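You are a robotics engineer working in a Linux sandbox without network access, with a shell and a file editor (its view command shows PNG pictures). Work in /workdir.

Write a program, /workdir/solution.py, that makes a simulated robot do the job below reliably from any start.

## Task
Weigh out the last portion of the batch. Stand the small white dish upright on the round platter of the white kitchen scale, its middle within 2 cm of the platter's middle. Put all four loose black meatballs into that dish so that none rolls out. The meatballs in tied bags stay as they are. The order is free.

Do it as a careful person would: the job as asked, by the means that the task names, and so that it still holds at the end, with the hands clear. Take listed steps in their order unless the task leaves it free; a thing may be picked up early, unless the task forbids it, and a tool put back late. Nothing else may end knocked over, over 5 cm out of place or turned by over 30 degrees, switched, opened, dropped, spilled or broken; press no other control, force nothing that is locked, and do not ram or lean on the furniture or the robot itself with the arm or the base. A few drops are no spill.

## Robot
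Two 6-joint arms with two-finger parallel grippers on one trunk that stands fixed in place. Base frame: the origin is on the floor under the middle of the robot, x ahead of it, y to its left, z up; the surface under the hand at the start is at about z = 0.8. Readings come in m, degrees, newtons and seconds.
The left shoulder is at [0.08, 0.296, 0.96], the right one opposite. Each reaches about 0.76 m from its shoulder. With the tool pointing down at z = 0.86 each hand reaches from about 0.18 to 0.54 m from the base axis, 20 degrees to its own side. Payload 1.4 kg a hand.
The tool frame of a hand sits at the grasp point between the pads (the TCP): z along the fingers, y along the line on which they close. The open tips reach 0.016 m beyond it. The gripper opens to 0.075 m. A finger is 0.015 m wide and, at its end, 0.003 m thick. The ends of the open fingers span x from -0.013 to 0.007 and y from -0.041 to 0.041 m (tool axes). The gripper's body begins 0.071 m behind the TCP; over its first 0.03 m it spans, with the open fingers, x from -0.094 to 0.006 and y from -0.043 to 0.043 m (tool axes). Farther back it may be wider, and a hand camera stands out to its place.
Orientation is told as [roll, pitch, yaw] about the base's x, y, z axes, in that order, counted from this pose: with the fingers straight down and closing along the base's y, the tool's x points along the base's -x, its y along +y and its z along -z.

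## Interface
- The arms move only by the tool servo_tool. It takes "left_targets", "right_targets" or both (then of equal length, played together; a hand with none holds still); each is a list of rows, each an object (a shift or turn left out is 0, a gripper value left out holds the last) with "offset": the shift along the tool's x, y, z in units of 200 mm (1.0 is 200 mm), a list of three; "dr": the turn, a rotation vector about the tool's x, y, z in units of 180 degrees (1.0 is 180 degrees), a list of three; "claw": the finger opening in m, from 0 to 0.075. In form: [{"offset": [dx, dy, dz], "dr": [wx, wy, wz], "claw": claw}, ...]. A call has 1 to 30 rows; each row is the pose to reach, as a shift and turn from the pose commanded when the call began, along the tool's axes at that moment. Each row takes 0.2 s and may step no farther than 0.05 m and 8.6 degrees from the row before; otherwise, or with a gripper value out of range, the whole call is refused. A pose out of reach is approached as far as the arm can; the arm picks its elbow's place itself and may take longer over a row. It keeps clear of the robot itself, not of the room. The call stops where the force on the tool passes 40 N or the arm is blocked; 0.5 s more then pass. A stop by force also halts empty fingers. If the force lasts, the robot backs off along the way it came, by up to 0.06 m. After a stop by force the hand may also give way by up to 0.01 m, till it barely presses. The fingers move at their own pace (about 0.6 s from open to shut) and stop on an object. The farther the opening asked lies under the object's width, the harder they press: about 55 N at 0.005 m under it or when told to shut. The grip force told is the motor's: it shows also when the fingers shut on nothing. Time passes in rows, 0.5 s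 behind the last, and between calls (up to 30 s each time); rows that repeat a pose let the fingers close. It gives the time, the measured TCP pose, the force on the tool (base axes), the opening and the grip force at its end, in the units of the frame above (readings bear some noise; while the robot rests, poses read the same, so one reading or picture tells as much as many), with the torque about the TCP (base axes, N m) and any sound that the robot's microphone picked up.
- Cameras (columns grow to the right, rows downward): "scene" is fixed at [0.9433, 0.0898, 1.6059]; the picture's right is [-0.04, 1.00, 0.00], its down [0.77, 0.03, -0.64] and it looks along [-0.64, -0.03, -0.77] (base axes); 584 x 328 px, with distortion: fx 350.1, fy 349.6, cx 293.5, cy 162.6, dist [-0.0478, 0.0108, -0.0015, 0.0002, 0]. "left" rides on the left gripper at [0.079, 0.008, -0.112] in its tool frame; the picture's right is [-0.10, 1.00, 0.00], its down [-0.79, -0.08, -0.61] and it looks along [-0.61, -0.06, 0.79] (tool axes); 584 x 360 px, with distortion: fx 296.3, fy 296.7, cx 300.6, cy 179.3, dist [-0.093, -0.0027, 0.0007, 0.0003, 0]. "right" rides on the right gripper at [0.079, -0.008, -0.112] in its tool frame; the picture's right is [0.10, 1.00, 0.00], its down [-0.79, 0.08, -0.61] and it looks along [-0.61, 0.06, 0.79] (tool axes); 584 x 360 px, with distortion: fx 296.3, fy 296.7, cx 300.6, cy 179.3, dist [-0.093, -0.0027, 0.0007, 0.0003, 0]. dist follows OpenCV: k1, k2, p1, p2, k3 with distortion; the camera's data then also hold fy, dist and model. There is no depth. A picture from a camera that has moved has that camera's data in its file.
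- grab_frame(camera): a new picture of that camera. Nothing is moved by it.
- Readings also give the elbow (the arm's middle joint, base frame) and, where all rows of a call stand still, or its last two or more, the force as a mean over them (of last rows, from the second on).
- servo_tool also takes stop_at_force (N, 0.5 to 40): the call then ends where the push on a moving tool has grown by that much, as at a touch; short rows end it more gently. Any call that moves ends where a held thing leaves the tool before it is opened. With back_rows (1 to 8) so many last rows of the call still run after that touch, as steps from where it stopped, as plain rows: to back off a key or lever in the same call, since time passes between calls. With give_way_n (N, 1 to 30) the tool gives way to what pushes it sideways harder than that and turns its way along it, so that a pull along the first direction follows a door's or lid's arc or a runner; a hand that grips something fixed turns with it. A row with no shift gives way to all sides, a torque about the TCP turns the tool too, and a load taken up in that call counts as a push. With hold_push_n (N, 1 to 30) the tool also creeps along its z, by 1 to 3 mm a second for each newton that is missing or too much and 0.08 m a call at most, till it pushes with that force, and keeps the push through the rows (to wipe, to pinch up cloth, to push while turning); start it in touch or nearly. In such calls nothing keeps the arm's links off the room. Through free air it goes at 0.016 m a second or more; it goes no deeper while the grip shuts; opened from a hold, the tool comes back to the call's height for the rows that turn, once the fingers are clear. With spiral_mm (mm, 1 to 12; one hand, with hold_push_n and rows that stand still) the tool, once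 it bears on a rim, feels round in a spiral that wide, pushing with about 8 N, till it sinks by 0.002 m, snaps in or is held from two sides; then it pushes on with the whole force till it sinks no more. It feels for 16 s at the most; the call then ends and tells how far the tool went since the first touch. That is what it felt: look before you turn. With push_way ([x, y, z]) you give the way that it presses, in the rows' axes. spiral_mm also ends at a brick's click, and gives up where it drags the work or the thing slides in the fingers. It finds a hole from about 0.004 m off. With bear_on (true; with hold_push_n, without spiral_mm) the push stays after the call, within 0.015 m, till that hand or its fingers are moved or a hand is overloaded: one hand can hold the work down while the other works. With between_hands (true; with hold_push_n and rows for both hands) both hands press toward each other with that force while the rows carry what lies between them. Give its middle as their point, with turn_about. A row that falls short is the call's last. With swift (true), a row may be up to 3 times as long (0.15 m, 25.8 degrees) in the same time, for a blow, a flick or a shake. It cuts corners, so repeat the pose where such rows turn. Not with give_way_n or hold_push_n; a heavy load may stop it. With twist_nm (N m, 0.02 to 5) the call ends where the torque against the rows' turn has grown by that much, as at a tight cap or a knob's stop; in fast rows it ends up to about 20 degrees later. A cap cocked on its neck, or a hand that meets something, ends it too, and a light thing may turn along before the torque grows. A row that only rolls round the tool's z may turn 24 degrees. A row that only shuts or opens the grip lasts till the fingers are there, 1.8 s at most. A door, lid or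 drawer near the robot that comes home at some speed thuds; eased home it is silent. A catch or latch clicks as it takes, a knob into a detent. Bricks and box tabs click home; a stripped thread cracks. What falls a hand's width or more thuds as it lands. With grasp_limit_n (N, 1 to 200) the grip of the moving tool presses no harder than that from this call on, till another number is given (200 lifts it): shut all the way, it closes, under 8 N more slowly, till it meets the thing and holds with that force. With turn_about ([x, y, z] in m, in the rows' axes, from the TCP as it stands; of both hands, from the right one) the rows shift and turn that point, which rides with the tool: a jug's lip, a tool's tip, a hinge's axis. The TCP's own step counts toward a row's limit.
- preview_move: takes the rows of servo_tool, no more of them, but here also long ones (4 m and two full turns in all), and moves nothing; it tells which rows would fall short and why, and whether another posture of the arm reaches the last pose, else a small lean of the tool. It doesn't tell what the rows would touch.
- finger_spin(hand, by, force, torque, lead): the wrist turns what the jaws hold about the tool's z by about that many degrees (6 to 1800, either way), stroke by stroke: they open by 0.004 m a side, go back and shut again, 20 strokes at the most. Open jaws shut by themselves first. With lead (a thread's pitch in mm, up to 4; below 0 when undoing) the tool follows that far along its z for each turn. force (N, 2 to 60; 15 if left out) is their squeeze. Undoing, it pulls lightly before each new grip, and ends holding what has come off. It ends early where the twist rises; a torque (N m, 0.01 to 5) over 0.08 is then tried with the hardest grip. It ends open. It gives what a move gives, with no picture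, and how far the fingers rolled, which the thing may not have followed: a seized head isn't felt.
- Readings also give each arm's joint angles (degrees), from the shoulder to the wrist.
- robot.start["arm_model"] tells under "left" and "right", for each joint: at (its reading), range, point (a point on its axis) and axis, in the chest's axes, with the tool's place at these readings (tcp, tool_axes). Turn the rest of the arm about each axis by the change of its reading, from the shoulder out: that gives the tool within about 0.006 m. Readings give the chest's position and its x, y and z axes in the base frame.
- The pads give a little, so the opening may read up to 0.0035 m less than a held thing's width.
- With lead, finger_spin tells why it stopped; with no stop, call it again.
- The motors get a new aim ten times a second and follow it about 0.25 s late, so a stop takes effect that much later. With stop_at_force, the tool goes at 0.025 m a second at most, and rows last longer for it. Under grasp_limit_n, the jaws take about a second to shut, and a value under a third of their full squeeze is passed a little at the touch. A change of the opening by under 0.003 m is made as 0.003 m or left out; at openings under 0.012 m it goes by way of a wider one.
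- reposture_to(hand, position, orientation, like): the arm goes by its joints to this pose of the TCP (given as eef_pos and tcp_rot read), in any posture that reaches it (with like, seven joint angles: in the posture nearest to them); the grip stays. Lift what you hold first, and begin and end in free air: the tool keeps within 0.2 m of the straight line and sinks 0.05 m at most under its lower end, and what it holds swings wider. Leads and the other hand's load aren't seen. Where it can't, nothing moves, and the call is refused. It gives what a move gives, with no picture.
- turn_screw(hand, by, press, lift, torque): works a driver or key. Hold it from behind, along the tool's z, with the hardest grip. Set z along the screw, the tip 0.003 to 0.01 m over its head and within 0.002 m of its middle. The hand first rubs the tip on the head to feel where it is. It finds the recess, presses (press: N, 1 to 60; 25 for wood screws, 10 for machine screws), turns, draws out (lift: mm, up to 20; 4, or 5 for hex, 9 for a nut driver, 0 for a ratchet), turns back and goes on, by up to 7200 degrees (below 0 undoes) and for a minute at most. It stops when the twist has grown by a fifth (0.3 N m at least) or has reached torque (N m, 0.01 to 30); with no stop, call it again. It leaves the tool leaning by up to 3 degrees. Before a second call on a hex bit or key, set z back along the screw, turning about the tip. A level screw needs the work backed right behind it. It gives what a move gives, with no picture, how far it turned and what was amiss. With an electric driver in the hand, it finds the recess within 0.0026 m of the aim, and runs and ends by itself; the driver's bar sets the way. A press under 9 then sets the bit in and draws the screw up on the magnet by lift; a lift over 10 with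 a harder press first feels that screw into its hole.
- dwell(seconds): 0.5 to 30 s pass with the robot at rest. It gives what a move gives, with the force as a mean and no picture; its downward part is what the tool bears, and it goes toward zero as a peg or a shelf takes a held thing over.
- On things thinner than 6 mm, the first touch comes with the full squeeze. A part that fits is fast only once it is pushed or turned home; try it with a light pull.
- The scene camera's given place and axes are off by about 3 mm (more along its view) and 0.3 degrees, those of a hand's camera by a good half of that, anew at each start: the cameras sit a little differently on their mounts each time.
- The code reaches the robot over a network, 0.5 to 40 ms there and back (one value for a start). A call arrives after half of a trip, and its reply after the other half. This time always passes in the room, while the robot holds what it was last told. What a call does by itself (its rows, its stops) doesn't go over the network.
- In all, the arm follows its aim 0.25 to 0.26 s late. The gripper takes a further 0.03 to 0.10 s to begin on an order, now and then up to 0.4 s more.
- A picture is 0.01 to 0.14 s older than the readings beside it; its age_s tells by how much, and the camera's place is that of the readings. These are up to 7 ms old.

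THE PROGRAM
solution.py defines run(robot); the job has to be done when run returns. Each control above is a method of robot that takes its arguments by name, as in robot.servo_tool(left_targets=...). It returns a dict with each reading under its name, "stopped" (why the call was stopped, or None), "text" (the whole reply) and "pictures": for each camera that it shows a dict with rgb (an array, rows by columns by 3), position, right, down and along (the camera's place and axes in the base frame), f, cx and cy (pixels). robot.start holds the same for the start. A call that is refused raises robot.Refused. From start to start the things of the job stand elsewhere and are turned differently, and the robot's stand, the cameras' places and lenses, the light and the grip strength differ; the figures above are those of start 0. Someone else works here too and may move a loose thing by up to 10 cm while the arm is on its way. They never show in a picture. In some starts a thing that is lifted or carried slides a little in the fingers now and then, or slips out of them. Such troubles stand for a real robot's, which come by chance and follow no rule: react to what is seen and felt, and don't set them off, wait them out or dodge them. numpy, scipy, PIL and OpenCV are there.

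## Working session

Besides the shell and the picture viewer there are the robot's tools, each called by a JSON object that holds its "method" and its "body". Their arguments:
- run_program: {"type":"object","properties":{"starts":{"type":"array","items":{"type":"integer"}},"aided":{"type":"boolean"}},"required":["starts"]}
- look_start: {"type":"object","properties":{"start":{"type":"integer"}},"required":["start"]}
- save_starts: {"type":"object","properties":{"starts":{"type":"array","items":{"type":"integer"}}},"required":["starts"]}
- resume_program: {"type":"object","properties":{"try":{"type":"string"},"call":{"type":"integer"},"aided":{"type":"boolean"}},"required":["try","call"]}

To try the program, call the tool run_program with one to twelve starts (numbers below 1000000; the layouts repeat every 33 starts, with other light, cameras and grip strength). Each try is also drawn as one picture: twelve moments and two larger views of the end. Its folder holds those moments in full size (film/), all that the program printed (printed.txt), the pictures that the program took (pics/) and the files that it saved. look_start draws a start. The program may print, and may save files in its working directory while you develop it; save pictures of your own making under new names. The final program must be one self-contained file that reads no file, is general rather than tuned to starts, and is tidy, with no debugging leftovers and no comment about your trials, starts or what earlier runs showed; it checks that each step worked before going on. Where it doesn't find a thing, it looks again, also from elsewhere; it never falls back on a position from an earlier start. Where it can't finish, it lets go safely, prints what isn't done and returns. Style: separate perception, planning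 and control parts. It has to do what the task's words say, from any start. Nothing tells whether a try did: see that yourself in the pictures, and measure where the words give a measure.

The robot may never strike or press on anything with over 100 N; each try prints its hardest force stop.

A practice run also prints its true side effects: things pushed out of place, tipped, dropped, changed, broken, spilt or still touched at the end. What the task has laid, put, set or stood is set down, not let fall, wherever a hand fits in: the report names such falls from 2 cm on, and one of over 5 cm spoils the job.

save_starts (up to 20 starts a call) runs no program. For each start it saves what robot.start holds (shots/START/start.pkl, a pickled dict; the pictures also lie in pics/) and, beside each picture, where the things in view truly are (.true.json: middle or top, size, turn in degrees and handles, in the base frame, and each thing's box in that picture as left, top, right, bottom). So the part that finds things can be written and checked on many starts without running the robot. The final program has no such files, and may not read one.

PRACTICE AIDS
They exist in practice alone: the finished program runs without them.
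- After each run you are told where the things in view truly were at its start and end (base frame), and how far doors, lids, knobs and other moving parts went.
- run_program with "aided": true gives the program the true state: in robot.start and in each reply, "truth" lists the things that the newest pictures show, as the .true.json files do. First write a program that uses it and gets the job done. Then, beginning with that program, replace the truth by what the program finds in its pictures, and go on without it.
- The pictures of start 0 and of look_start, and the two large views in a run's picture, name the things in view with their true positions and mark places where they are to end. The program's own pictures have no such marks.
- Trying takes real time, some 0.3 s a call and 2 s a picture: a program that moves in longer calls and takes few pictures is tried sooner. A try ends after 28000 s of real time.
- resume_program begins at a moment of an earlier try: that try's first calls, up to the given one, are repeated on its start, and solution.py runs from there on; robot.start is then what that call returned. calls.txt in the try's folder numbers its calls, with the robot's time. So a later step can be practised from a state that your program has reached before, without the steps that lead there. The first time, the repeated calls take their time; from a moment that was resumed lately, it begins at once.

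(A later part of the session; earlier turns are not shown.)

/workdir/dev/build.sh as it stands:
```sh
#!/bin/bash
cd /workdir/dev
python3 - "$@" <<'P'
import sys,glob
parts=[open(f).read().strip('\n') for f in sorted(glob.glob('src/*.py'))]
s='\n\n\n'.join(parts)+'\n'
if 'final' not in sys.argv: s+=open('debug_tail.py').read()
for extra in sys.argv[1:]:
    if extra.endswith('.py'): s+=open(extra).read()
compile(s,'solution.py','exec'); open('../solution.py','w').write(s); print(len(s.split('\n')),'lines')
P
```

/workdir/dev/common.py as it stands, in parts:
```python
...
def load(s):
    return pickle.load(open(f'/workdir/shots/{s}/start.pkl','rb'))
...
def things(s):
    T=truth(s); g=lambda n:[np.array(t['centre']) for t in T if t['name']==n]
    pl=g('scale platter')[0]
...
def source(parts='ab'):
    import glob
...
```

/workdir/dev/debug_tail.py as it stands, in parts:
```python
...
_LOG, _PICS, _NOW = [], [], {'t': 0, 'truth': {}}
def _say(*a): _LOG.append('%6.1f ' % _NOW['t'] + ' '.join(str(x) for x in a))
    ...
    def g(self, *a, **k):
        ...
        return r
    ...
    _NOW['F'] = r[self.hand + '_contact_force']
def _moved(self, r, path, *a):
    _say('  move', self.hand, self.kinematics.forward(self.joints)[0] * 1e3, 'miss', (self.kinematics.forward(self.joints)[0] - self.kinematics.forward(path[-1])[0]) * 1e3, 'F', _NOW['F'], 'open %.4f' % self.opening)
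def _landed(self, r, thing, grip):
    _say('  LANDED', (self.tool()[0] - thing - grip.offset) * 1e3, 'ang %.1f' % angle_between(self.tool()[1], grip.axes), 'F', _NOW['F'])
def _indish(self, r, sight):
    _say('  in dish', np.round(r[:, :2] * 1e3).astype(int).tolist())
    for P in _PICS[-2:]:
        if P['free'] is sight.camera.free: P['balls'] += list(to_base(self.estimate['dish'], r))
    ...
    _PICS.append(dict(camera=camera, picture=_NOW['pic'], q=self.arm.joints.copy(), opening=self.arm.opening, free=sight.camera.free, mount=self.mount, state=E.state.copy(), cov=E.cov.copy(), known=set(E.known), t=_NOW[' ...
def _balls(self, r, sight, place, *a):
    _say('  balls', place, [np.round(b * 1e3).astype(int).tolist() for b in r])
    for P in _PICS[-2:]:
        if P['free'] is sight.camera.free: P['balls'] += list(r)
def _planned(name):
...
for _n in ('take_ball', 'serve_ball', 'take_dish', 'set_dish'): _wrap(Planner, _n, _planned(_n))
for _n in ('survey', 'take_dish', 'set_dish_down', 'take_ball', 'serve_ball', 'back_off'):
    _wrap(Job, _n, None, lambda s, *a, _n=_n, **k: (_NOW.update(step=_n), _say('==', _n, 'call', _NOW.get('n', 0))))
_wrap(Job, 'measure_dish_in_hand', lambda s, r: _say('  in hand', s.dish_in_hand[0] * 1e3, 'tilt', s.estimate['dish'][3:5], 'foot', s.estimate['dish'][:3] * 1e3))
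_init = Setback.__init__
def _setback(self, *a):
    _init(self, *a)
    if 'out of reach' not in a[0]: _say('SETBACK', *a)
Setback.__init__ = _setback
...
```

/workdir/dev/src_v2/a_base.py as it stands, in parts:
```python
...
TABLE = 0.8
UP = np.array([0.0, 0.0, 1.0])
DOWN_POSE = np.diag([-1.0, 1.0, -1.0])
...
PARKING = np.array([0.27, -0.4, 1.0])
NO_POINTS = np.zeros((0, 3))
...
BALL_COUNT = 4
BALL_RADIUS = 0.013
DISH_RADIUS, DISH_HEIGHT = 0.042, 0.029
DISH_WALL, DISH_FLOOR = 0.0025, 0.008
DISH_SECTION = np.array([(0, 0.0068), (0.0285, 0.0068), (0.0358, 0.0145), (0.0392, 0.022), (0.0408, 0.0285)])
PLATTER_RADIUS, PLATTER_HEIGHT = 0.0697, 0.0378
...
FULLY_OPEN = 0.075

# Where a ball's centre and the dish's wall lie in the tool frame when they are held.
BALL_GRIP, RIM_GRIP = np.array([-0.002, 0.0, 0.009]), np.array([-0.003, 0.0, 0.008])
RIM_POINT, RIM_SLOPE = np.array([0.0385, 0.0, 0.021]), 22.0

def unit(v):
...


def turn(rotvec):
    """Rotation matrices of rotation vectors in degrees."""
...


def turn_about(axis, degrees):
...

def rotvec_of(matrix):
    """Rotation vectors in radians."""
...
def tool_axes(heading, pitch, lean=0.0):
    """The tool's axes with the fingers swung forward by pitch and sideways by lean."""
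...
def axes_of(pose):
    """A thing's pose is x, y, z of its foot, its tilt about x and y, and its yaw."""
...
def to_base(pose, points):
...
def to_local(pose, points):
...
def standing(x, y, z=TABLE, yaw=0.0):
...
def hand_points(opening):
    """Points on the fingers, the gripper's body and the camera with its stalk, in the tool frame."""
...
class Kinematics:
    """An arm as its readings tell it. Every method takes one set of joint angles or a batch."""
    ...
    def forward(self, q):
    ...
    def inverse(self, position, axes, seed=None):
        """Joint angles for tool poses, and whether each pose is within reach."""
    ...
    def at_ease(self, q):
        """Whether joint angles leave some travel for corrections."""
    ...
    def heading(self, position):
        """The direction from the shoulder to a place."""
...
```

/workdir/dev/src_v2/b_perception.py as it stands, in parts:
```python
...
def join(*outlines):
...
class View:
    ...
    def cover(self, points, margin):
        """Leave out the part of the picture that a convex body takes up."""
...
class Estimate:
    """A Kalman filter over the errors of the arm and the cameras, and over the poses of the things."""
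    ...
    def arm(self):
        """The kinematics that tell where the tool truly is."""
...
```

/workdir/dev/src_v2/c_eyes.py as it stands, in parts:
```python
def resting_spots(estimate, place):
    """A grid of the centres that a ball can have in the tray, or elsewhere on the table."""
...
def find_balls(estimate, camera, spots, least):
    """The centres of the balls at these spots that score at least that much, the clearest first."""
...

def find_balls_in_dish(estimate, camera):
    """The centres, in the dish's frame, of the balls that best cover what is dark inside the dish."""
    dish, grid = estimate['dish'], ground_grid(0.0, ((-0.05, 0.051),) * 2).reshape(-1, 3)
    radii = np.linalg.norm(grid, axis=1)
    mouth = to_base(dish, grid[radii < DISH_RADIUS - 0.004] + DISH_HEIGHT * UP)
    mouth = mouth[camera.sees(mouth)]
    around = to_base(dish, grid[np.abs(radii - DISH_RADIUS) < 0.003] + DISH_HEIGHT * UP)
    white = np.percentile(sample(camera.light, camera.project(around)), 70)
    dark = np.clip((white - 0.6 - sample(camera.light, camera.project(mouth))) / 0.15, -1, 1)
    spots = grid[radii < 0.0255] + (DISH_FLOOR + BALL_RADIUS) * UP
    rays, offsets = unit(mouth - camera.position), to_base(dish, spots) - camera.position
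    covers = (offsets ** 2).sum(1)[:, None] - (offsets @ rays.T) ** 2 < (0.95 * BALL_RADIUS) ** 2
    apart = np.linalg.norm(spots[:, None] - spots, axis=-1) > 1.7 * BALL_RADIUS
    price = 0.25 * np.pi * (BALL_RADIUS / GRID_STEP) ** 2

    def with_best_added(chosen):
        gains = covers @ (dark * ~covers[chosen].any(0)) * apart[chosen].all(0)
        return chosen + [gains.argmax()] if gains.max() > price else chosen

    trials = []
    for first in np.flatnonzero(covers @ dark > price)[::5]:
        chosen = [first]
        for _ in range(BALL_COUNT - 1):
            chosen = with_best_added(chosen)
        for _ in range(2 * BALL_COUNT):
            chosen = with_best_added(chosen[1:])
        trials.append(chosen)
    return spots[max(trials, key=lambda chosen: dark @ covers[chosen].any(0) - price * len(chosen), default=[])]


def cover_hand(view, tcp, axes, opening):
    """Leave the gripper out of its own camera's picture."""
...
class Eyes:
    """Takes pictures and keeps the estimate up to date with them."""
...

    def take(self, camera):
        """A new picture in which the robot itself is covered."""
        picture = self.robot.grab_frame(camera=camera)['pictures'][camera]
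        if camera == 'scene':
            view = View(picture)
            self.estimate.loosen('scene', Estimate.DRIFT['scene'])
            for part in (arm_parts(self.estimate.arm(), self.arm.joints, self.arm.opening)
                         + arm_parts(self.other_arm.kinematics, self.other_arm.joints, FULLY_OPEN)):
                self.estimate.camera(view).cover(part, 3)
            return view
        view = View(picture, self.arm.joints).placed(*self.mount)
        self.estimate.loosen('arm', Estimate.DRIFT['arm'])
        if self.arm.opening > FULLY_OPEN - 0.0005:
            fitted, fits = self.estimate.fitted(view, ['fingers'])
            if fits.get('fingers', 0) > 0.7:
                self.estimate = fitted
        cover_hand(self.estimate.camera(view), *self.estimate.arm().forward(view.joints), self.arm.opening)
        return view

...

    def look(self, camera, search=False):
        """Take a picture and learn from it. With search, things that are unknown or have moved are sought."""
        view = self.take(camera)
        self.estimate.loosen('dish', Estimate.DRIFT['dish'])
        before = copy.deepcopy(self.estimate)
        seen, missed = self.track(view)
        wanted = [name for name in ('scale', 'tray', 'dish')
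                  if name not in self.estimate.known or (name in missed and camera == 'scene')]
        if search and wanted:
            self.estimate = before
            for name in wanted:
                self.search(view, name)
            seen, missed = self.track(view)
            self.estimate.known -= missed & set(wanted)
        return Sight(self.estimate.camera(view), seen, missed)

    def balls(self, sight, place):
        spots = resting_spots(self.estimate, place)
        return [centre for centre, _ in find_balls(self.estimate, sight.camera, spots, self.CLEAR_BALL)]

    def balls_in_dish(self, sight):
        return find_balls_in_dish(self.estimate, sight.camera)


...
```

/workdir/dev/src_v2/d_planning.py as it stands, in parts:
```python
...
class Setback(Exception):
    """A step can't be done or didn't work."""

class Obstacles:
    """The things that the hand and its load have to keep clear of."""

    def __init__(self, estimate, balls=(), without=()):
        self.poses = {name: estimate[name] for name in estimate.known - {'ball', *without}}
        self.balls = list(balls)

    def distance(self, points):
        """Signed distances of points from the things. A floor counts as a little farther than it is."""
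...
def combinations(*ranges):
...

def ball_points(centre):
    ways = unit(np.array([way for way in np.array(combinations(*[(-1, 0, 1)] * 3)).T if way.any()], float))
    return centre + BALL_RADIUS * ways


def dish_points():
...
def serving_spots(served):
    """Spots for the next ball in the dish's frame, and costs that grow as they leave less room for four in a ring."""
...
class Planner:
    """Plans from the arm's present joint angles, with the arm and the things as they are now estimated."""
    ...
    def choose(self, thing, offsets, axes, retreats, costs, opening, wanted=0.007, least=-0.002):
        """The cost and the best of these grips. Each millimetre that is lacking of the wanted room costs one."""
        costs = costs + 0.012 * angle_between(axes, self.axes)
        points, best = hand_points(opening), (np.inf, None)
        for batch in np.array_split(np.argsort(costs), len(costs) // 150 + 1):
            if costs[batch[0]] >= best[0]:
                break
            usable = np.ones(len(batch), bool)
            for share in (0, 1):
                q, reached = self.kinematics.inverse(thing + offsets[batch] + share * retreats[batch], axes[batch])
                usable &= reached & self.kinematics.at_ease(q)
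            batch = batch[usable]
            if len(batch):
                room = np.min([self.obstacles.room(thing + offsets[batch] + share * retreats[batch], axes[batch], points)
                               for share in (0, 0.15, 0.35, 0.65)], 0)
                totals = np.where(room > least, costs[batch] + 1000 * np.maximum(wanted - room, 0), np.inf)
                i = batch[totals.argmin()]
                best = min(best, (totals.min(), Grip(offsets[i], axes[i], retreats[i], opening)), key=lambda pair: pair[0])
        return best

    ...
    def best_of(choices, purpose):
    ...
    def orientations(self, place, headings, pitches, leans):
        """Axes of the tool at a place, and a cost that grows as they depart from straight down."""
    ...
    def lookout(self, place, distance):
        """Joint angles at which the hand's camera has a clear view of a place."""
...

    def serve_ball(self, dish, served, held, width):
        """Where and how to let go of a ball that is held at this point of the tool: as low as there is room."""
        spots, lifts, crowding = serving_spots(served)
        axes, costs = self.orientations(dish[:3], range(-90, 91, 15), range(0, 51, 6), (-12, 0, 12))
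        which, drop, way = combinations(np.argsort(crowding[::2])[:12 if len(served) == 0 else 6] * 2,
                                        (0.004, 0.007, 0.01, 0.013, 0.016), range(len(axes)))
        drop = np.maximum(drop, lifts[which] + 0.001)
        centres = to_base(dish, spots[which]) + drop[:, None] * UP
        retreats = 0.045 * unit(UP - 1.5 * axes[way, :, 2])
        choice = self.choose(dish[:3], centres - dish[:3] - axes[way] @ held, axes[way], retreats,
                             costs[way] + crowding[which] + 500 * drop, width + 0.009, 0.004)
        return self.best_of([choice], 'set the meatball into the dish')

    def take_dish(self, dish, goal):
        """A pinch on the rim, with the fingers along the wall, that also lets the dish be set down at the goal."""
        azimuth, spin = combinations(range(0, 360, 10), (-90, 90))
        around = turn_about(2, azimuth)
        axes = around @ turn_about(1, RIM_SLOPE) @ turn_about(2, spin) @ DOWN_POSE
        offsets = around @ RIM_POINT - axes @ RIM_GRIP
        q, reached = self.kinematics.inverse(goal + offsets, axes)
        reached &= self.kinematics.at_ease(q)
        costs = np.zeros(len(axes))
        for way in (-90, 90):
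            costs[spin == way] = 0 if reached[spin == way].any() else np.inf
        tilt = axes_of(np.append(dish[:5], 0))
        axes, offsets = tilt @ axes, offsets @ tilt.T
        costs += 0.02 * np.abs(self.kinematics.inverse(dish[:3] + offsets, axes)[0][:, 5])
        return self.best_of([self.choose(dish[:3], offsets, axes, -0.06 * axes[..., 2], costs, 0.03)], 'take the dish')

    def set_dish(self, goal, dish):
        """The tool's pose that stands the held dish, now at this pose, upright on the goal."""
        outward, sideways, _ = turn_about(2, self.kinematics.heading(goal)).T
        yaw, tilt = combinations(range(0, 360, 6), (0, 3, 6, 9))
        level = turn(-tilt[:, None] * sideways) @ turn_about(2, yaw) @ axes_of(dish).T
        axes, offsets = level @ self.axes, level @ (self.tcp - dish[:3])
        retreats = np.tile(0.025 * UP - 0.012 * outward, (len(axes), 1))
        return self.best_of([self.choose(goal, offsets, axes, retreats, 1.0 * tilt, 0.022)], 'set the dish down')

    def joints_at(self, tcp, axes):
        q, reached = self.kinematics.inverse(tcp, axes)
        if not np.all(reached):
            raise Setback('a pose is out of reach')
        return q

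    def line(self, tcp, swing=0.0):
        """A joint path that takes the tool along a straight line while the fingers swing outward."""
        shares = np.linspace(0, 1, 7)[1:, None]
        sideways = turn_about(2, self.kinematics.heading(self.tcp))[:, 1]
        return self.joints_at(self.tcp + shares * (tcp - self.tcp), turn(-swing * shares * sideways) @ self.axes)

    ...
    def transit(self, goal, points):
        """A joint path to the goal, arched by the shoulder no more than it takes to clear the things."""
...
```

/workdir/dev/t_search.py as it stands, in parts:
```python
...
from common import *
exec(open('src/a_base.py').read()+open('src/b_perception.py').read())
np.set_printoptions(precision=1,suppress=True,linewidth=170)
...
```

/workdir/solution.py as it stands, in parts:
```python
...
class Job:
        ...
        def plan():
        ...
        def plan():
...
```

```bash
cd /workdir/dev && python3 - <<'E'
import re
def sub(f,a,b,n=1):
    s=open(f).read(); assert s.count(a)>=1,(f,a); open(f,'w').write(s.replace(a,b) if n==0 else s.replace(a,b,n))
A='src/a_base.py'
sub(A,"DISH_RADIUS, DISH_HEIGHT = 0.042, 0.029","DISH_RADIUS, DISH_HEIGHT = 0.042, 0.03")
sub(A,"(0.0408, 0.0285)])","(0.0408, 0.029)])")
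sub(A,"""# Where a ball's centre and the dish's wall lie in the tool frame when they are held.
BALL_GRIP, RIM_GRIP = np.array([-0.002, 0.0, 0.009]), np.array([-0.003, 0.0, 0.008])
RIM_POINT, RIM_SLOPE = np.array([0.0385, 0.0, 0.021]), 22.0""",
"""# Where a ball's centre and the dish's rim lie in the tool frame when they are held. The dish is
# pinched by the thin top of its wall alone, since the wall thickens to a wedge farther down.
BALL_GRIP, RIM_GRIP = np.array([-0.002, 0.0, 0.009]), np.array([-0.002, 0.0, 0.006])
RIM_POINT, RIM_SLOPE = np.array([DISH_RADIUS - DISH_WALL / 2, 0.0, DISH_HEIGHT]), 20.0""")
C='src/c_eyes.py'
sub(C,'''def find_balls_in_dish(estimate, camera):
    """The centres, in the dish's frame, of the balls that best cover what is dark inside the dish."""''','''def find_balls_in_dish(estimate, camera, most):
    """The centres, in the dish's frame, of at most so many balls that best cover what is dark inside the dish."""''')
sub(C,"return chosen + [gains.argmax()] if gains.max() > price else chosen","return chosen + [gains.argmax()] if gains.max() > price and len(chosen) < most else chosen")
sub(C,"    for first in np.flatnonzero(covers @ dark > price)[::5]:","    for first in np.flatnonzero(covers @ dark > price)[::5] if most > 0 else ():")
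sub(C,'''    def take(self, camera):
        """A new picture in which the robot itself is covered."""''','''    def take(self, camera, hidden):
        """A new picture in which the robot is covered, and with it these points of the tool frame."""''')
sub(C,'''        cover_hand(self.estimate.camera(view), *self.estimate.arm().forward(view.joints), self.arm.opening)
''','''        tcp, axes = self.estimate.arm().forward(view.joints)
        cover_hand(self.estimate.camera(view), tcp, axes, self.arm.opening)
        self.estimate.camera(view).cover(hidden @ axes.T + tcp, 8)
''')
sub(C,"    def look(self, camera, search=False):","    def look(self, camera, search=False, hidden=NO_POINTS):")
sub(C,"view = self.take(camera)","view = self.take(camera, hidden)")
sub(C,'''    def balls_in_dish(self, sight):
        return find_balls_in_dish(self.estimate, sight.camera)''','''    def balls_in_dish(self, sight, most):
        return find_balls_in_dish(self.estimate, sight.camera, most)''')
D='src/d_planning.py'
sub(D,'''        """The cost and the best of these grips. Each millimetre that is lacking of the wanted room costs one."""''','''        """The cost and the best of these grips. What is lacking of the wanted room adds steeply to the costs."""''')
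sub(D,"                totals = np.where(room > least, costs[batch] + 1000 * np.maximum(wanted - room, 0), np.inf)",
"""                lacking = 1000 * np.maximum(wanted - room, 0)
                totals = np.where(room > least, costs[batch] + 0.7 * lacking + 0.3 * lacking ** 2, np.inf)""")
s=open(D).read()
i=s.index("    def serve_ball("); j=s.index("    def joints_at(")
s=s[:i]+'''    def serve_ball(self, dish, served, held, width):
        """Where and how to let go of a ball that is held at this point of the tool: far spots first, and low."""
        spots, lifts, crowding = serving_spots(served)
        crowding -= 100 * spots @ self.bearing(dish[:3])[0]
        axes, costs = self.orientations(dish[:3], range(-90, 91, 15), range(0, 51, 6), (-24, -12, 0, 12, 24))
        which, drop, way = combinations(np.argsort(crowding)[:8], (0.006, 0.009, 0.012, 0.015), range(len(axes)))
        drop = np.maximum(drop, lifts[which] + 0.001)
        centres = to_base(dish, spots[which]) + drop[:, None] * UP
        retreats = 0.045 * unit(UP - 1.5 * axes[way, :, 2])
        choice = self.choose(dish[:3], centres - dish[:3] - axes[way] @ held, axes[way], retreats,
                             0.6 * costs[way] + crowding[which] + 450 * drop, width + 0.008, 0.0055)
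        return self.best_of([choice], 'set the meatball into the dish')

    def take_dish(self, dish, goal):
        """A pinch on the rim, with the fingers along the wall, that also lets the dish be set down at the goal."""
        azimuth, spin = combinations(range(0, 360, 5), (-90, 90))
        around = turn_about(2, azimuth)
        axes = around @ turn_about(1, RIM_SLOPE) @ turn_about(2, spin) @ DOWN_POSE
        offsets = around @ RIM_POINT - axes @ RIM_GRIP
        q, reached = self.kinematics.inverse(goal + offsets, axes)
        reached &= self.kinematics.at_ease(q)
        costs = np.array([0.0 if reached[spin == way].any() else 20.0 for way in spin])
        tilt = axes_of(np.append(dish[:5], 0))
        axes, offsets = tilt @ axes, offsets @ tilt.T
        costs += 0.02 * np.abs(self.kinematics.inverse(dish[:3] + offsets, axes)[0][:, 5])
        return self.best_of([self.choose(dish[:3], offsets, axes, -0.06 * axes[..., 2], costs + extra, opening, 0.005)
                             for opening, extra in ((0.028, 0.0), (0.018, 2.0))], 'take the dish')

    def set_dish(self, goal, dish):
        """The tool's pose that stands the held dish, now at this pose, on the goal, as level as the reach allows."""
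        outward, sideways = self.bearing(goal)
        yaw, tilt, short = combinations(range(0, 360, 6), (0, 3, 6, 9, 12), (0.0, 0.004, 0.008))
        level = turn(-tilt[:, None] * sideways) @ turn_about(2, yaw) @ axes_of(dish).T
        feet = DISH_SECTION[1, 0] * np.sin(np.radians(tilt))[:, None] * UP - short[:, None] * outward
        axes, offsets = level @ self.axes, feet + level @ (self.tcp - dish[:3])
        retreats = np.tile(0.025 * UP - 0.012 * outward, (len(axes), 1))
        return self.best_of([self.choose(goal, offsets, axes, retreats, 0.7 * tilt + 700 * short, 0.02, 0.004)],
                            'set the dish down')

    def bearing(self, place):
        """The level directions away from the shoulder, and to the left of that, at a place."""
        return turn_about(2, self.kinematics.heading(place)).T[:2]

'''+s[j:]
s=s.replace("        sideways = turn_about(2, self.kinematics.heading(self.tcp))[:, 1]\n","        sideways = self.bearing(self.tcp)[1]\n")
open(D,'w').write(s)
E
cat > src/e_control.py <<'E'
# ======================================================================= control

class Arm:
    """Moves an arm along joint paths.

    A joint trails its command by its play, so the command leads the aim by that much. What the
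    joints still miss their aim by is taken to stay the same through a short move.
    """

    PLAY = np.array([0.18, 0.78, 0.33, 0.17, 0.25, 0.27])

    def __init__(self, robot, hand):
        self.robot, self.hand = robot, hand
        self.kinematics = Kinematics(robot.start, hand)
        self.read(robot.start)
        self.aim, self.lead = self.joints, np.zeros(6)

    def read(self, reply):
        self.joints = np.array(reply[f'{self.hand}_joint angles'])[self.kinematics.used]
        self.opening = reply[f'{self.hand}_opening']

    def send(self, rows, **options):
        try:
            reply = self.robot.servo_tool(**{f'{self.hand}_targets': rows}, **options)
        except self.robot.Refused as refusal:
            raise Setback(f'a move was refused ({refusal})') from refusal
        self.read(reply)
        if reply['stopped'] or 'out of reach' in reply['text']:
            self.aim, self.lead = self.joints, np.zeros(6)
            raise (Slip if 'left the tool' in reply['text'] else Setback)(reply['stopped'] or 'a row was out of reach')
        return reply

    def rows_along(self, commands, step):
        """Commands at even steps along these, the first and the last included."""
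        tcps, axes = self.kinematics.forward(commands)
        turned = np.degrees(np.linalg.norm(rotvec_of(axes[1:] @ np.swapaxes(axes[:-1], 1, 2)), axis=1))
        lengths = np.maximum(np.linalg.norm(np.diff(tcps, axis=0), axis=1) / step, turned / 5.5)
        marks = np.append(0, np.cumsum(lengths + 1e-6))
        times = np.append(np.linspace(0, marks[-1], int(marks[-1]) + 2), marks[-1])
        return np.stack([np.interp(times, marks, column) for column in commands.T], -1)

    def follow(self, path, step, blocked=False):
        """Go along a joint path in rows no longer than step. A miss that came from being blocked fades out."""
        kept = np.clip(1.5 - np.abs(path - self.joints).max(1, keepdims=True) / 16, 0, 1)
        if blocked:
            kept *= np.linspace(0.8, 0, len(path))[:, None]
        commands = [self.aim + self.lead]
        for aim in path + kept * (self.aim - self.joints):
            self.lead = np.where(np.abs(aim - self.aim) > 0.01, self.PLAY * np.sign(aim - self.aim), self.lead)
            commands += [self.aim + 0.25 * (aim - self.aim) + self.lead, aim + self.lead]
            self.aim = aim
        rows = self.rows_along(np.array(commands), step)
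        for first in range(0, len(rows) - 1, 30):
            tcps, axes = self.kinematics.forward(rows[first:first + 31])
            self.send([{'offset': (shift / 0.2).tolist(), 'dr': (twist / np.pi).tolist()}
                       for shift, twist in zip((tcps[1:] - tcps[0]) @ axes[0], rotvec_of(axes[0].T @ axes[1:]))])
        if np.linalg.norm(np.subtract(*self.kinematics.forward(np.array([path[-1], self.joints]))[0])) > 0.025:
            raise Setback('the hand did not arrive')

    def set_fingers(self, opening, force=None):
        self.send([{'claw': float(opening)}] * 2, **({'grasp_limit_n': force} if force else {}))
E
cat > src/f_job.py <<'E'
# =========================================================================== job

# A thing in the fingers: its points, its origin and its upright in the tool frame, and where it was taken.
Load = namedtuple('Load', 'name points origin upright home')


class Job:
    """Looks, does the next step, checks it, and repeats."""

    STEP_LIMIT = 20
    DISH_FORCE, BALL_FORCE = 30, 5

    def __init__(self, robot):
        self.arm, self.other_arm = Arm(robot, 'left'), Arm(robot, 'right')
        self.eyes = Eyes(robot, self.arm, self.other_arm)
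        self.load = None
        self.loose, self.served = [], NO_POINTS
        self.delivered = self.setbacks = 0

    @property
    def estimate(self):
        return self.eyes.estimate

    def planner(self, without=()):
        balls = [*self.loose, *to_base(self.estimate['dish'], self.served)]
        if self.holds('dish'):
            balls, without = self.loose, ['dish']
        return Planner(self.estimate.arm(), self.arm.joints, Obstacles(self.estimate, balls, without))

    def tool(self):
        return self.estimate.arm().forward(self.arm.joints)

    def holds(self, name):
        return self.load is not None and self.load.name == name

    # ---- moves

    def travel(self, goal):
        points = np.vstack([hand_points(self.arm.opening), self.load.points if self.load else NO_POINTS])
        self.arm.follow(self.planner().transit(goal, points), 0.016 if self.load else 0.028)

    def hover(self, thing, grip):
        self.travel(self.planner().joints_at(thing + grip.offset + grip.retreat, grip.axes))

    def slide(self, thing, grip, share):
        """Go along the grip's approach till that share of it is left."""
        self.arm.follow(self.planner().line(thing + grip.offset + share * grip.retreat), 0.008)

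    def land(self, thing, grip):
        """Go to the end of the grip's approach without pushing on against anything; give what is still missing."""
        self.slide(thing, grip, 0.05)
        miss = thing + grip.offset - self.tool()[0]
        for limit in (0.009, 0.006):
            if np.linalg.norm(miss) > limit or (np.linalg.norm(miss[:2]) < 0.0018 and abs(miss[2]) < 0.002):
                break
            self.slide(thing, grip, 0)
            miss = thing + grip.offset - self.tool()[0]
        return np.linalg.norm(miss)

    def rise(self, height, blocked=False):
        self.arm.follow(self.planner().rise(height), 0.01, blocked)

    def open_to(self, opening):
        if abs(opening - self.arm.opening) > 0.003:
            self.arm.set_fingers(opening)

    def park_other_arm(self):
        planner = Planner(self.other_arm.kinematics, self.other_arm.joints, Obstacles(self.estimate))
        lifted = planner.rise(max(PARKING[2] - planner.tcp[2], 0.01))
        self.other_arm.follow(np.array([*lifted, planner.joints_at(PARKING, tool_axes(-25, 0))]), 0.03)

    # ---- looking

    def lookouts(self):
        yield np.array([0.36, 0.15, TABLE]), 0.22
        for name, along, distance in (('dish', 0, 0.1), ('tray', -0.09, 0.15)):
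            if name in self.estimate.known:
                yield to_base(self.estimate[name], np.array([along, 0, 0.02])), distance
        for x, y in ((0.45, -0.08), (0.3, 0.34), (0.3, 0.0), (0.5, 0.3)):
            yield np.array([x, y, TABLE]), 0.22

    def survey(self):
        """Look from one place after another till the things are found, and a loose ball if one is left."""
        self.estimate.known.discard('ball')
        counted = False
        for place, distance in self.lookouts():
            self.travel(self.planner().lookout(place, distance))
            self.open_to(FULLY_OPEN)
            sights = [self.eyes.look(camera, search=True) for camera in ('scene', 'left')]
            if not self.estimate.known >= {'scale', 'tray', 'dish'}:
                continue
            self.loose = self.eyes.balls(sights, 'tray')
            if not counted:
                self.served, counted = self.eyes.balls_in_dish(sights[0], BALL_COUNT - len(self.loose)), True
            if not self.loose and min(len(self.served), self.delivered) < BALL_COUNT:
                self.loose = self.eyes.balls(sights, 'elsewhere')
                if not self.loose:
                    continue
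            return
        if not counted:
            raise Setback('the scale, the tray or the dish is not to be seen')

    def confirm(self, name):
        """Look again, and give up the step if the thing is in sight and isn't where it was."""
        missed = False
        for camera in ('left', 'scene'):
            sight = self.eyes.look(camera, hidden=self.load.points if self.holds('ball') else NO_POINTS)
            if name in sight.seen:
                return
            missed |= name in sight.missed
        if missed:
            raise Setback(f'the {name} is not where it was')

    def platter(self):
        return to_base(self.estimate['scale'], PLATTER_HEIGHT * UP)

    def dish_is_placed(self, slack):
        offset = self.estimate['dish'][:3] - self.platter()
        return np.linalg.norm(offset[:2]) < slack and abs(offset[2]) < 0.01

    # ---- taking a thing

    def reach_for(self, name, plan):
        """Bring the open fingers round a thing, and look at it twice on the way."""
        grip = plan()
        self.open_to(grip.opening)
        self.hover(self.estimate[name][:3], grip)
        self.confirm(name)
        grip = plan()
        self.open_to(grip.opening)
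        self.hover(self.estimate[name][:3], grip)
        self.slide(self.estimate[name][:3], grip, 0.42)
        self.confirm(name)
        if self.land(self.estimate[name][:3], grip) > 0.006:
            raise Setback(f'something is in the way of the fingers at the {name}')
        return grip

    def note_load(self, name, points, home):
        """Note how a thing with these points of its own lies in the fingers."""
        (tcp, axes), pose = self.tool(), self.estimate[name]
        self.load = Load(name, (to_base(pose, points) - tcp) @ axes, (pose[:3] - tcp) @ axes, axes_of(pose)[:, 2] @ axes, home)

    def load_origin(self):
        tcp, axes = self.tool()
        return tcp + axes @ self.load.origin

    def let_go(self, opening):
        self.load = None
        self.arm.set_fingers(opening)

    # ---- the dish

    def take_dish(self):
        grip = self.reach_for('dish', lambda: self.planner(['dish']).take_dish(self.estimate['dish'], self.platter()))
        self.arm.set_fingers(0, self.DISH_FORCE)
        if self.arm.opening > 0.0065:
            self.arm.set_fingers(0.018)
            self.slide(self.estimate['dish'][:3], grip, 0.06)
            self.arm.set_fingers(0, self.DISH_FORCE)
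        self.note_load('dish', dish_points(), self.estimate['dish'][:3])
        self.rise(0.025)
        self.measure_dish_in_hand()

    def measure_dish_in_hand(self):
        tilt = np.cross(UP, self.tool()[1] @ self.load.upright)
        tilt = unit(tilt) * np.degrees(np.arcsin(np.linalg.norm(tilt)))
        self.estimate.place('dish', np.array([*self.load_origin(), *tilt[:2], 0]), Estimate.IN_HAND)
        sight = self.eyes.look('left')
        if 'dish' not in sight.seen:
            raise Setback('the dish is not seen in the fingers')
        self.note_load('dish', dish_points(), self.load.home)

    def stand_dish(self, goal):
        """Stand the held dish on the goal, which is asked for anew after each look."""
        self.hover(goal(), self.planner().set_dish(goal(), self.estimate['dish']))
        self.measure_dish_in_hand()
        grip = self.planner().set_dish(goal(), self.estimate['dish'])
        self.hover(goal(), grip)
        self.slide(goal(), grip, 0.4)
        if self.land(goal(), grip) > 0.012:
            raise Setback('something is in the way of the dish')
        self.estimate.place('dish', standing(*self.load_origin()[:2], goal()[2]))
        self.let_go(grip.opening)
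        self.slide(goal(), grip._replace(retreat=-0.045 * grip.axes[:, 2]), 1)

    # ---- the balls

    def take_ball(self):
        self.estimate.place('ball', standing(*self.loose.pop(self.setbacks % len(self.loose))))
        self.reach_for('ball', lambda: self.planner().take_ball(self.estimate['ball'][:3]))
        self.arm.set_fingers(0, self.BALL_FORCE)
        self.estimate.known.discard('ball')
        self.note_load('ball', ball_points(), self.estimate['ball'][:3])
        self.load = self.load._replace(origin=self.load.origin * [1, 0, 1])
        self.check_ball_in_hand()
        self.rise(0.055)
        self.check_ball_in_hand()

    def check_ball_in_hand(self):
        if not 0.014 < self.arm.opening < 0.033:
            raise Slip('no meatball is in the fingers')

    def serve_ball(self):
        grip = self.planner().serve_ball(self.estimate['dish'], self.served[:3], self.load.origin, self.arm.opening)
        self.hover(self.estimate['dish'][:3], grip._replace(retreat=1.3 * grip.retreat))
        for share in (0.5, None):
            self.check_ball_in_hand()
            self.confirm('dish')
            if share:
                self.slide(self.estimate['dish'][:3], grip, share)
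        self.land(self.estimate['dish'][:3], grip)
        self.check_ball_in_hand()
        centre = to_local(self.estimate['dish'], self.load_origin())
        if np.linalg.norm(centre[:2]) > DISH_RADIUS - BALL_RADIUS or centre[2] > DISH_HEIGHT + 1.5 * BALL_RADIUS:
            raise Setback('the meatball does not get into the dish')
        self.let_go(grip.opening)
        self.delivered += 1
        self.slide(self.estimate['dish'][:3], grip, 1)

    # ---- setbacks

    def put_back(self):
        """Set the load down where it was taken."""
        home = self.load.home
        if self.holds('dish'):
            self.stand_dish(lambda: home)
            return
        grip = self.planner().take_ball(home + 0.002 * UP)
        self.hover(home, grip)
        self.slide(home, grip, 0.4)
        self.land(home + 0.002 * UP, grip)
        self.let_go(grip.opening)

    def lower_load(self):
        """Let go of the load as low as it gets where it is."""
        for _ in range(3):
            planner = self.planner()
            points = np.vstack([hand_points(self.arm.opening), self.load.points])
            room = planner.obstacles.room(planner.tcp[None], planner.axes[None], points)[0]
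            self.arm.follow(planner.line(planner.tcp - max(room - 0.002, 0) * UP), 0.008)
        self.let_go(self.arm.opening + 0.012)

    def withdraw(self):
        """Take the hand up into free air."""
        if not self.load:
            self.open_to(max(self.arm.opening, 0.02))
        self.rise(np.clip(TABLE + 0.1 - self.tool()[0][2], 0.01, 0.02 if self.holds('dish') else 0.1), blocked=True)

    def attempt(self, step):
        """Do a step, and tell whether it worked."""
        try:
            step()
            return True
        except Setback as setback:
            print(f'Setback: {setback}.')
            if isinstance(setback, Slip):
                self.load = None
            return False

    def recover(self):
        self.setbacks += 1
        self.attempt(self.withdraw)
        if self.load:
            for step in (self.put_back, self.lower_load, lambda: self.let_go(self.arm.opening + 0.012)):
                if self.load:
                    self.attempt(step)
            self.attempt(self.withdraw)

    # ---- the whole

    def move_dish(self):
        self.take_dish()
        self.stand_dish(self.platter)

    def move_ball(self):
        self.take_ball()
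        self.serve_ball()

    def next_step(self):
        if not self.dish_is_placed(0.016 if len(self.served) else 0.011):
            return self.move_dish
        return self.move_ball if self.loose else None

    def report(self):
        undone = []
        if not (self.estimate.known >= {'scale', 'dish'} and self.dish_is_placed(0.02)):
            undone.append("the dish is not seen in the middle of the scale's platter")
        if self.loose or len(self.served) < BALL_COUNT:
            undone.append(f'only {len(self.served)} of the {BALL_COUNT} meatballs are seen in the dish')
        print(f"Not done: {'; '.join(undone)}." if undone else 'Done: the dish stands on the platter with all the meatballs.')

    def run(self):
        self.attempt(self.park_other_arm)
        for steps_left in range(self.STEP_LIMIT, -1, -1):
            if self.attempt(self.survey):
                step = self.next_step()
                if step is None or not steps_left:
                    break
                if self.attempt(step):
                    continue
            self.recover()
        self.report()


def run(robot):
    Job(robot).run()
E
python3 - <<'E'
def sub(f,a,b,n=1):
    s=open(f).read(); assert s.count(a)>=1,(f,a); open(f,'w').write(s.replace(a,b) if n==0 else s.replace(a,b,n))
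D='/workdir/dev/src/d_planning.py'
sub(D,'''class Obstacles:''','''class Slip(Setback):
    """The fingers have lost what they were to hold."""


class Obstacles:''')
sub(D,'''def ball_points(centre):
    ways = unit(np.array([way for way in np.array(combinations(*[(-1, 0, 1)] * 3)).T if way.any()], float))
    return centre + BALL_RADIUS * ways''','''def ball_points():
    return BALL_RADIUS * unit(np.array([way for way in itertools.product((-1.0, 0.0, 1.0), repeat=3) if any(way)]))''')
C='/workdir/dev/src/c_eyes.py'
sub(C,'''    def balls(self, sight, place):
        spots = resting_spots(self.estimate, place)
        return [centre for centre, _ in find_balls(self.estimate, sight.camera, spots, self.CLEAR_BALL)]''','''    def balls(self, sights, place):
        """The centres of the balls at that place that any of these sights shows."""
        spots, balls = resting_spots(self.estimate, place), []
        for sight in sights:
            for centre, _ in find_balls(self.estimate, sight.camera, spots, self.CLEAR_BALL):
                if all(np.linalg.norm(centre - other) > 1.5 * BALL_RADIUS for other in balls):
                    balls.append(centre)
        return balls''')
T='/workdir/dev/debug_tail.py'
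sub(T,'''def _indish(self, r, sight):''','''def _indish(self, r, sight, *a):''')
sub(T,'''def _balls(self, r, sight, place, *a):
    _say('  balls', place, [np.round(b * 1e3).astype(int).tolist() for b in r])
    for P in _PICS[-2:]:
        if P['free'] is sight.camera.free: P['balls'] += list(r)''','''def _balls(self, r, sights, place, *a):
    _say('  balls', place, [np.round(b * 1e3).astype(int).tolist() for b in r])
    for P in _PICS[-2:]: P['balls'] += list(r)''')
sub(T,"('survey', 'take_dish', 'set_dish_down', 'take_ball', 'serve_ball', 'back_off')","('survey', 'take_dish', 'stand_dish', 'take_ball', 'serve_ball', 'recover', 'put_back', 'lower_load')")
sub(T,"s.dish_in_hand[0] * 1e3, 'tilt'","s.load.origin * 1e3, 'up', s.load.upright * 100, 'tilt'")
sub(T,"'open %.4f' % self.opening)","'open %.4f' % self.opening, 'sag', self.aim - self.joints)")
sub(T,"if 'out of reach' not in a[0]: _say","if 'pose is out of reach' not in a[0]: _say")
sub(T,"def _moved(self, r, path, *a):","def _moved(self, r, path, *a, **k):")
E
./build.sh && cat > t_plan.py <<'E'
import sys,time
from common import *
exec(source('abcd'))
np.set_printoptions(precision=1,suppress=True,linewidth=190)
def desc(P,thing,g,ob=None):
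    q=P.joints_at(thing+g.offset,g.axes); z=g.axes[:,2]; room=min(P.obstacles.room((thing+g.offset+k*g.retreat)[None],g.axes[None],hand_points(g.opening))[0] for k in (0,.1,.2,.4,.6))
    return 'q %s tilt %.0f lean %.0f open %.0f room %.1f'%(q.round(),np.degrees(np.arccos(-z[2])),np.degrees(np.arcsin(g.axes[2,1])),g.opening*1e3,room*1e3)
for s in map(int,sys.argv[1:]):
    st=load(s); T=things(s); K=Kinematics(st,'left'); E=Estimate(K)
    E.place('scale',standing(*T['platter'][:2])); E.place('tray',standing(*(T['tray'][:2]+.001),yaw=-2.6)); E.place('dish',standing(*T['dish'][:2]))
    B=list(T['balls']); t=time.time(); pl=T['platter']
    q=Planner(K,K.HOME,Obstacles(E,B)).lookout(np.array([.36,.15,.8]),.22); print(s,'dish',T['dish']*1e3,pl*1e3)
    P=Planner(K,q,Obstacles(E,B,['dish'])); g=P.take_dish(E['dish'],pl); print('  dish',desc(P,E['dish'][:3],g),'%.1f'%(time.time()-t)); t=time.time()
    P=Planner(K,P.joints_at(E['dish'][:3]+g.offset,g.axes),P.obstacles); g=P.set_dish(pl,E['dish']); print('  set ',desc(P,pl,g),'%.1f'%(time.time()-t))
    E.place('dish',standing(*pl)); served=NO_POINTS
    for k in range(4):
        t=time.time(); P=Planner(K,q,Obstacles(E,served+pl)); g=P.serve_ball(E['dish'],served,BALL_GRIP-[0,0,.0015],.022); c=g.offset+g.axes@(BALL_GRIP-[0,0,.0015])
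        print('  put ',desc(P,pl,g),c*1e3,'%.1f'%(time.time()-t)); served=np.vstack([served,[*c[:2],.021]])
    t=time.time(); E.place('dish',standing(*(pl+[.015,-.012,0]))); P=Planner(K,q,Obstacles(E,served+E['dish'][:3],['dish']))
    try: g=P.take_dish(E['dish'],pl); print('  full',desc(P,E['dish'][:3],g),'%.1f'%(time.time()-t))
    except Setback as e: print('  full',e)
E
python3 t_plan.py 0 1 8 25
```

```text
1392 lines
0 dish [359. 149. 830.] [515. -80. 838.]
  dish q [ 10.  28. 106.  46.  70.  -0.] tilt 20 lean -20 open 28 room 17.0 0.2
  set  q [31. 61. 40. 62. 79. 59.] tilt 20 lean -20 open 20 room 16.5 0.1
  put  q [40. 60. 44. 40. 90. -0.] tilt 36 lean 0 open 30 room 4.6 [ 15.9 -12.2  27. ] 0.6
  put  q [ 39.  57.  49.  51.  65. -91.] tilt 33 lean 24 open 30 room 4.6 [-12.2 -15.9  30. ] 2.9
  put  q [ 43.  58.  47.  53. 121.  94.] tilt 38 lean -24 open 30 room 5.7 [12.2 15.9 33. ] 1.5
  put  q [40. 54. 51. 45. 90.  0.] tilt 30 lean 0 open 30 room 4.8 [-15.9  12.2  36. ] 0.9
  full q [  41.   52.   56.   52.   85. -103.] tilt 20 lean 20 open 18 room -1.9 0.2
1 dish [342. 153. 830.] [465. -80. 838.]
  dish q [  9.  25. 111.  45.  70.  -1.] tilt 20 lean -20 open 28 room 17.0 0.2
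  set  q [32. 58. 46. 63. 75. 42.] tilt 20 lean -20 open 20 room 16.5 0.1
  put  q [43. 55. 51. 44. 90. -0.] tilt 30 lean 0 open 30 room 5.5 [ 15.9 -12.2  30. ] 1.0
  put  q [ 44.  45.  70.  41.  72. -89.] tilt 30 lean 24 open 30 room 4.7 [-12.2 -15.9  30. ] 2.8
  put  q [ 39.  56.  47.  61.  69. -79.] tilt 27 lean 12 open 30 room 4.3 [12.2 15.9 30. ] 1.2
  put  q [43. 50. 57. 49. 90.  0.] tilt 24 lean 0 open 30 room 4.3 [-15.9  12.2  36. ] 1.1
  full q [33. 60. 42. 63. 77. 50.] tilt 20 lean -20 open 18 room 0.8 0.1
8 dish [360. 141. 830.] [565. -80. 838.]
  dish q [ 45.  29. 105.  46. 110.  -0.] tilt 20 lean 20 open 28 room 17.0 0.2
  set  q [ 41.  63.  36.  61.  91. -88.] tilt 20 lean 20 open 20 room 16.5 0.1
  put  q [37. 59. 53. 20. 90.  0.] tilt 48 lean 0 open 30 room 4.9 [ 15.9 -12.2  27. ] 0.6
  put  q [37. 60. 43. 41. 90. -0.] tilt 36 lean 0 open 30 room 5.3 [-15.9  12.2  33. ] 3.1
  put  q [ 39.  55.  57.  28. 117.  62.] tilt 47 lean -24 open 30 room 3.6 [12.2 15.9 36. ] 2.5
  put  q [ 35.  55.  57.  27.  63. -62.] tilt 47 lean 24 open 30 room 3.4 [-12.2 -15.9  36. ] 0.9
  full no room or reach to take the dish
25 dish [471. 198. 830.] [565. -80. 838.]
  dish q [ 28.  46.  76.  57. 110.  -2.] tilt 20 lean 20 open 28 room 17.0 0.2
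  set  q [ 41.  62.  38.  60.  89. -91.] tilt 20 lean 20 open 20 room 16.5 0.1
  put  q [37. 59. 53. 20. 90.  0.] tilt 48 lean 0 open 30 room 4.9 [ 15.9 -12.2  27. ] 0.6
  put  q [37. 60. 43. 41. 90. -0.] tilt 36 lean 0 open 30 room 5.3 [-15.9  12.2  33. ] 3.1
  put  q [ 39.  55.  57.  28. 117.  62.] tilt 47 lean -24 open 30 room 3.6 [12.2 15.9 36. ] 2.5
  put  q [ 35.  55.  57.  27.  63. -62.] tilt 47 lean 24 open 30 room 3.4 [-12.2 -15.9  36. ] 0.9
  full no room or reach to take the dish
```

```bash
cd /workdir/dev && python3 - <<'E'
def sub(f,a,b,n=1):
    s=open(f).read(); assert s.count(a)>=1,(f,a); open(f,'w').write(s.replace(a,b) if n==0 else s.replace(a,b,n))
D='src/d_planning.py'
sub(D,'''        return self.best_of([self.choose(dish[:3], offsets, axes, -0.06 * axes[..., 2], costs + extra, opening, 0.005)
                             for opening, extra in ((0.028, 0.0), (0.018, 2.0))], 'take the dish')''','''        retreats = -0.06 * axes[..., 2]
        return self.best_of([self.choose(dish[:3], offsets, axes, retreats, costs + extra, opening, 0.005, -0.005)
                             for opening, extra in ((0.028, 0.0), (0.02, 1.5), (0.014, 4.0))], 'take the dish')''')
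E
./build.sh
```

```text
1393 lines
```

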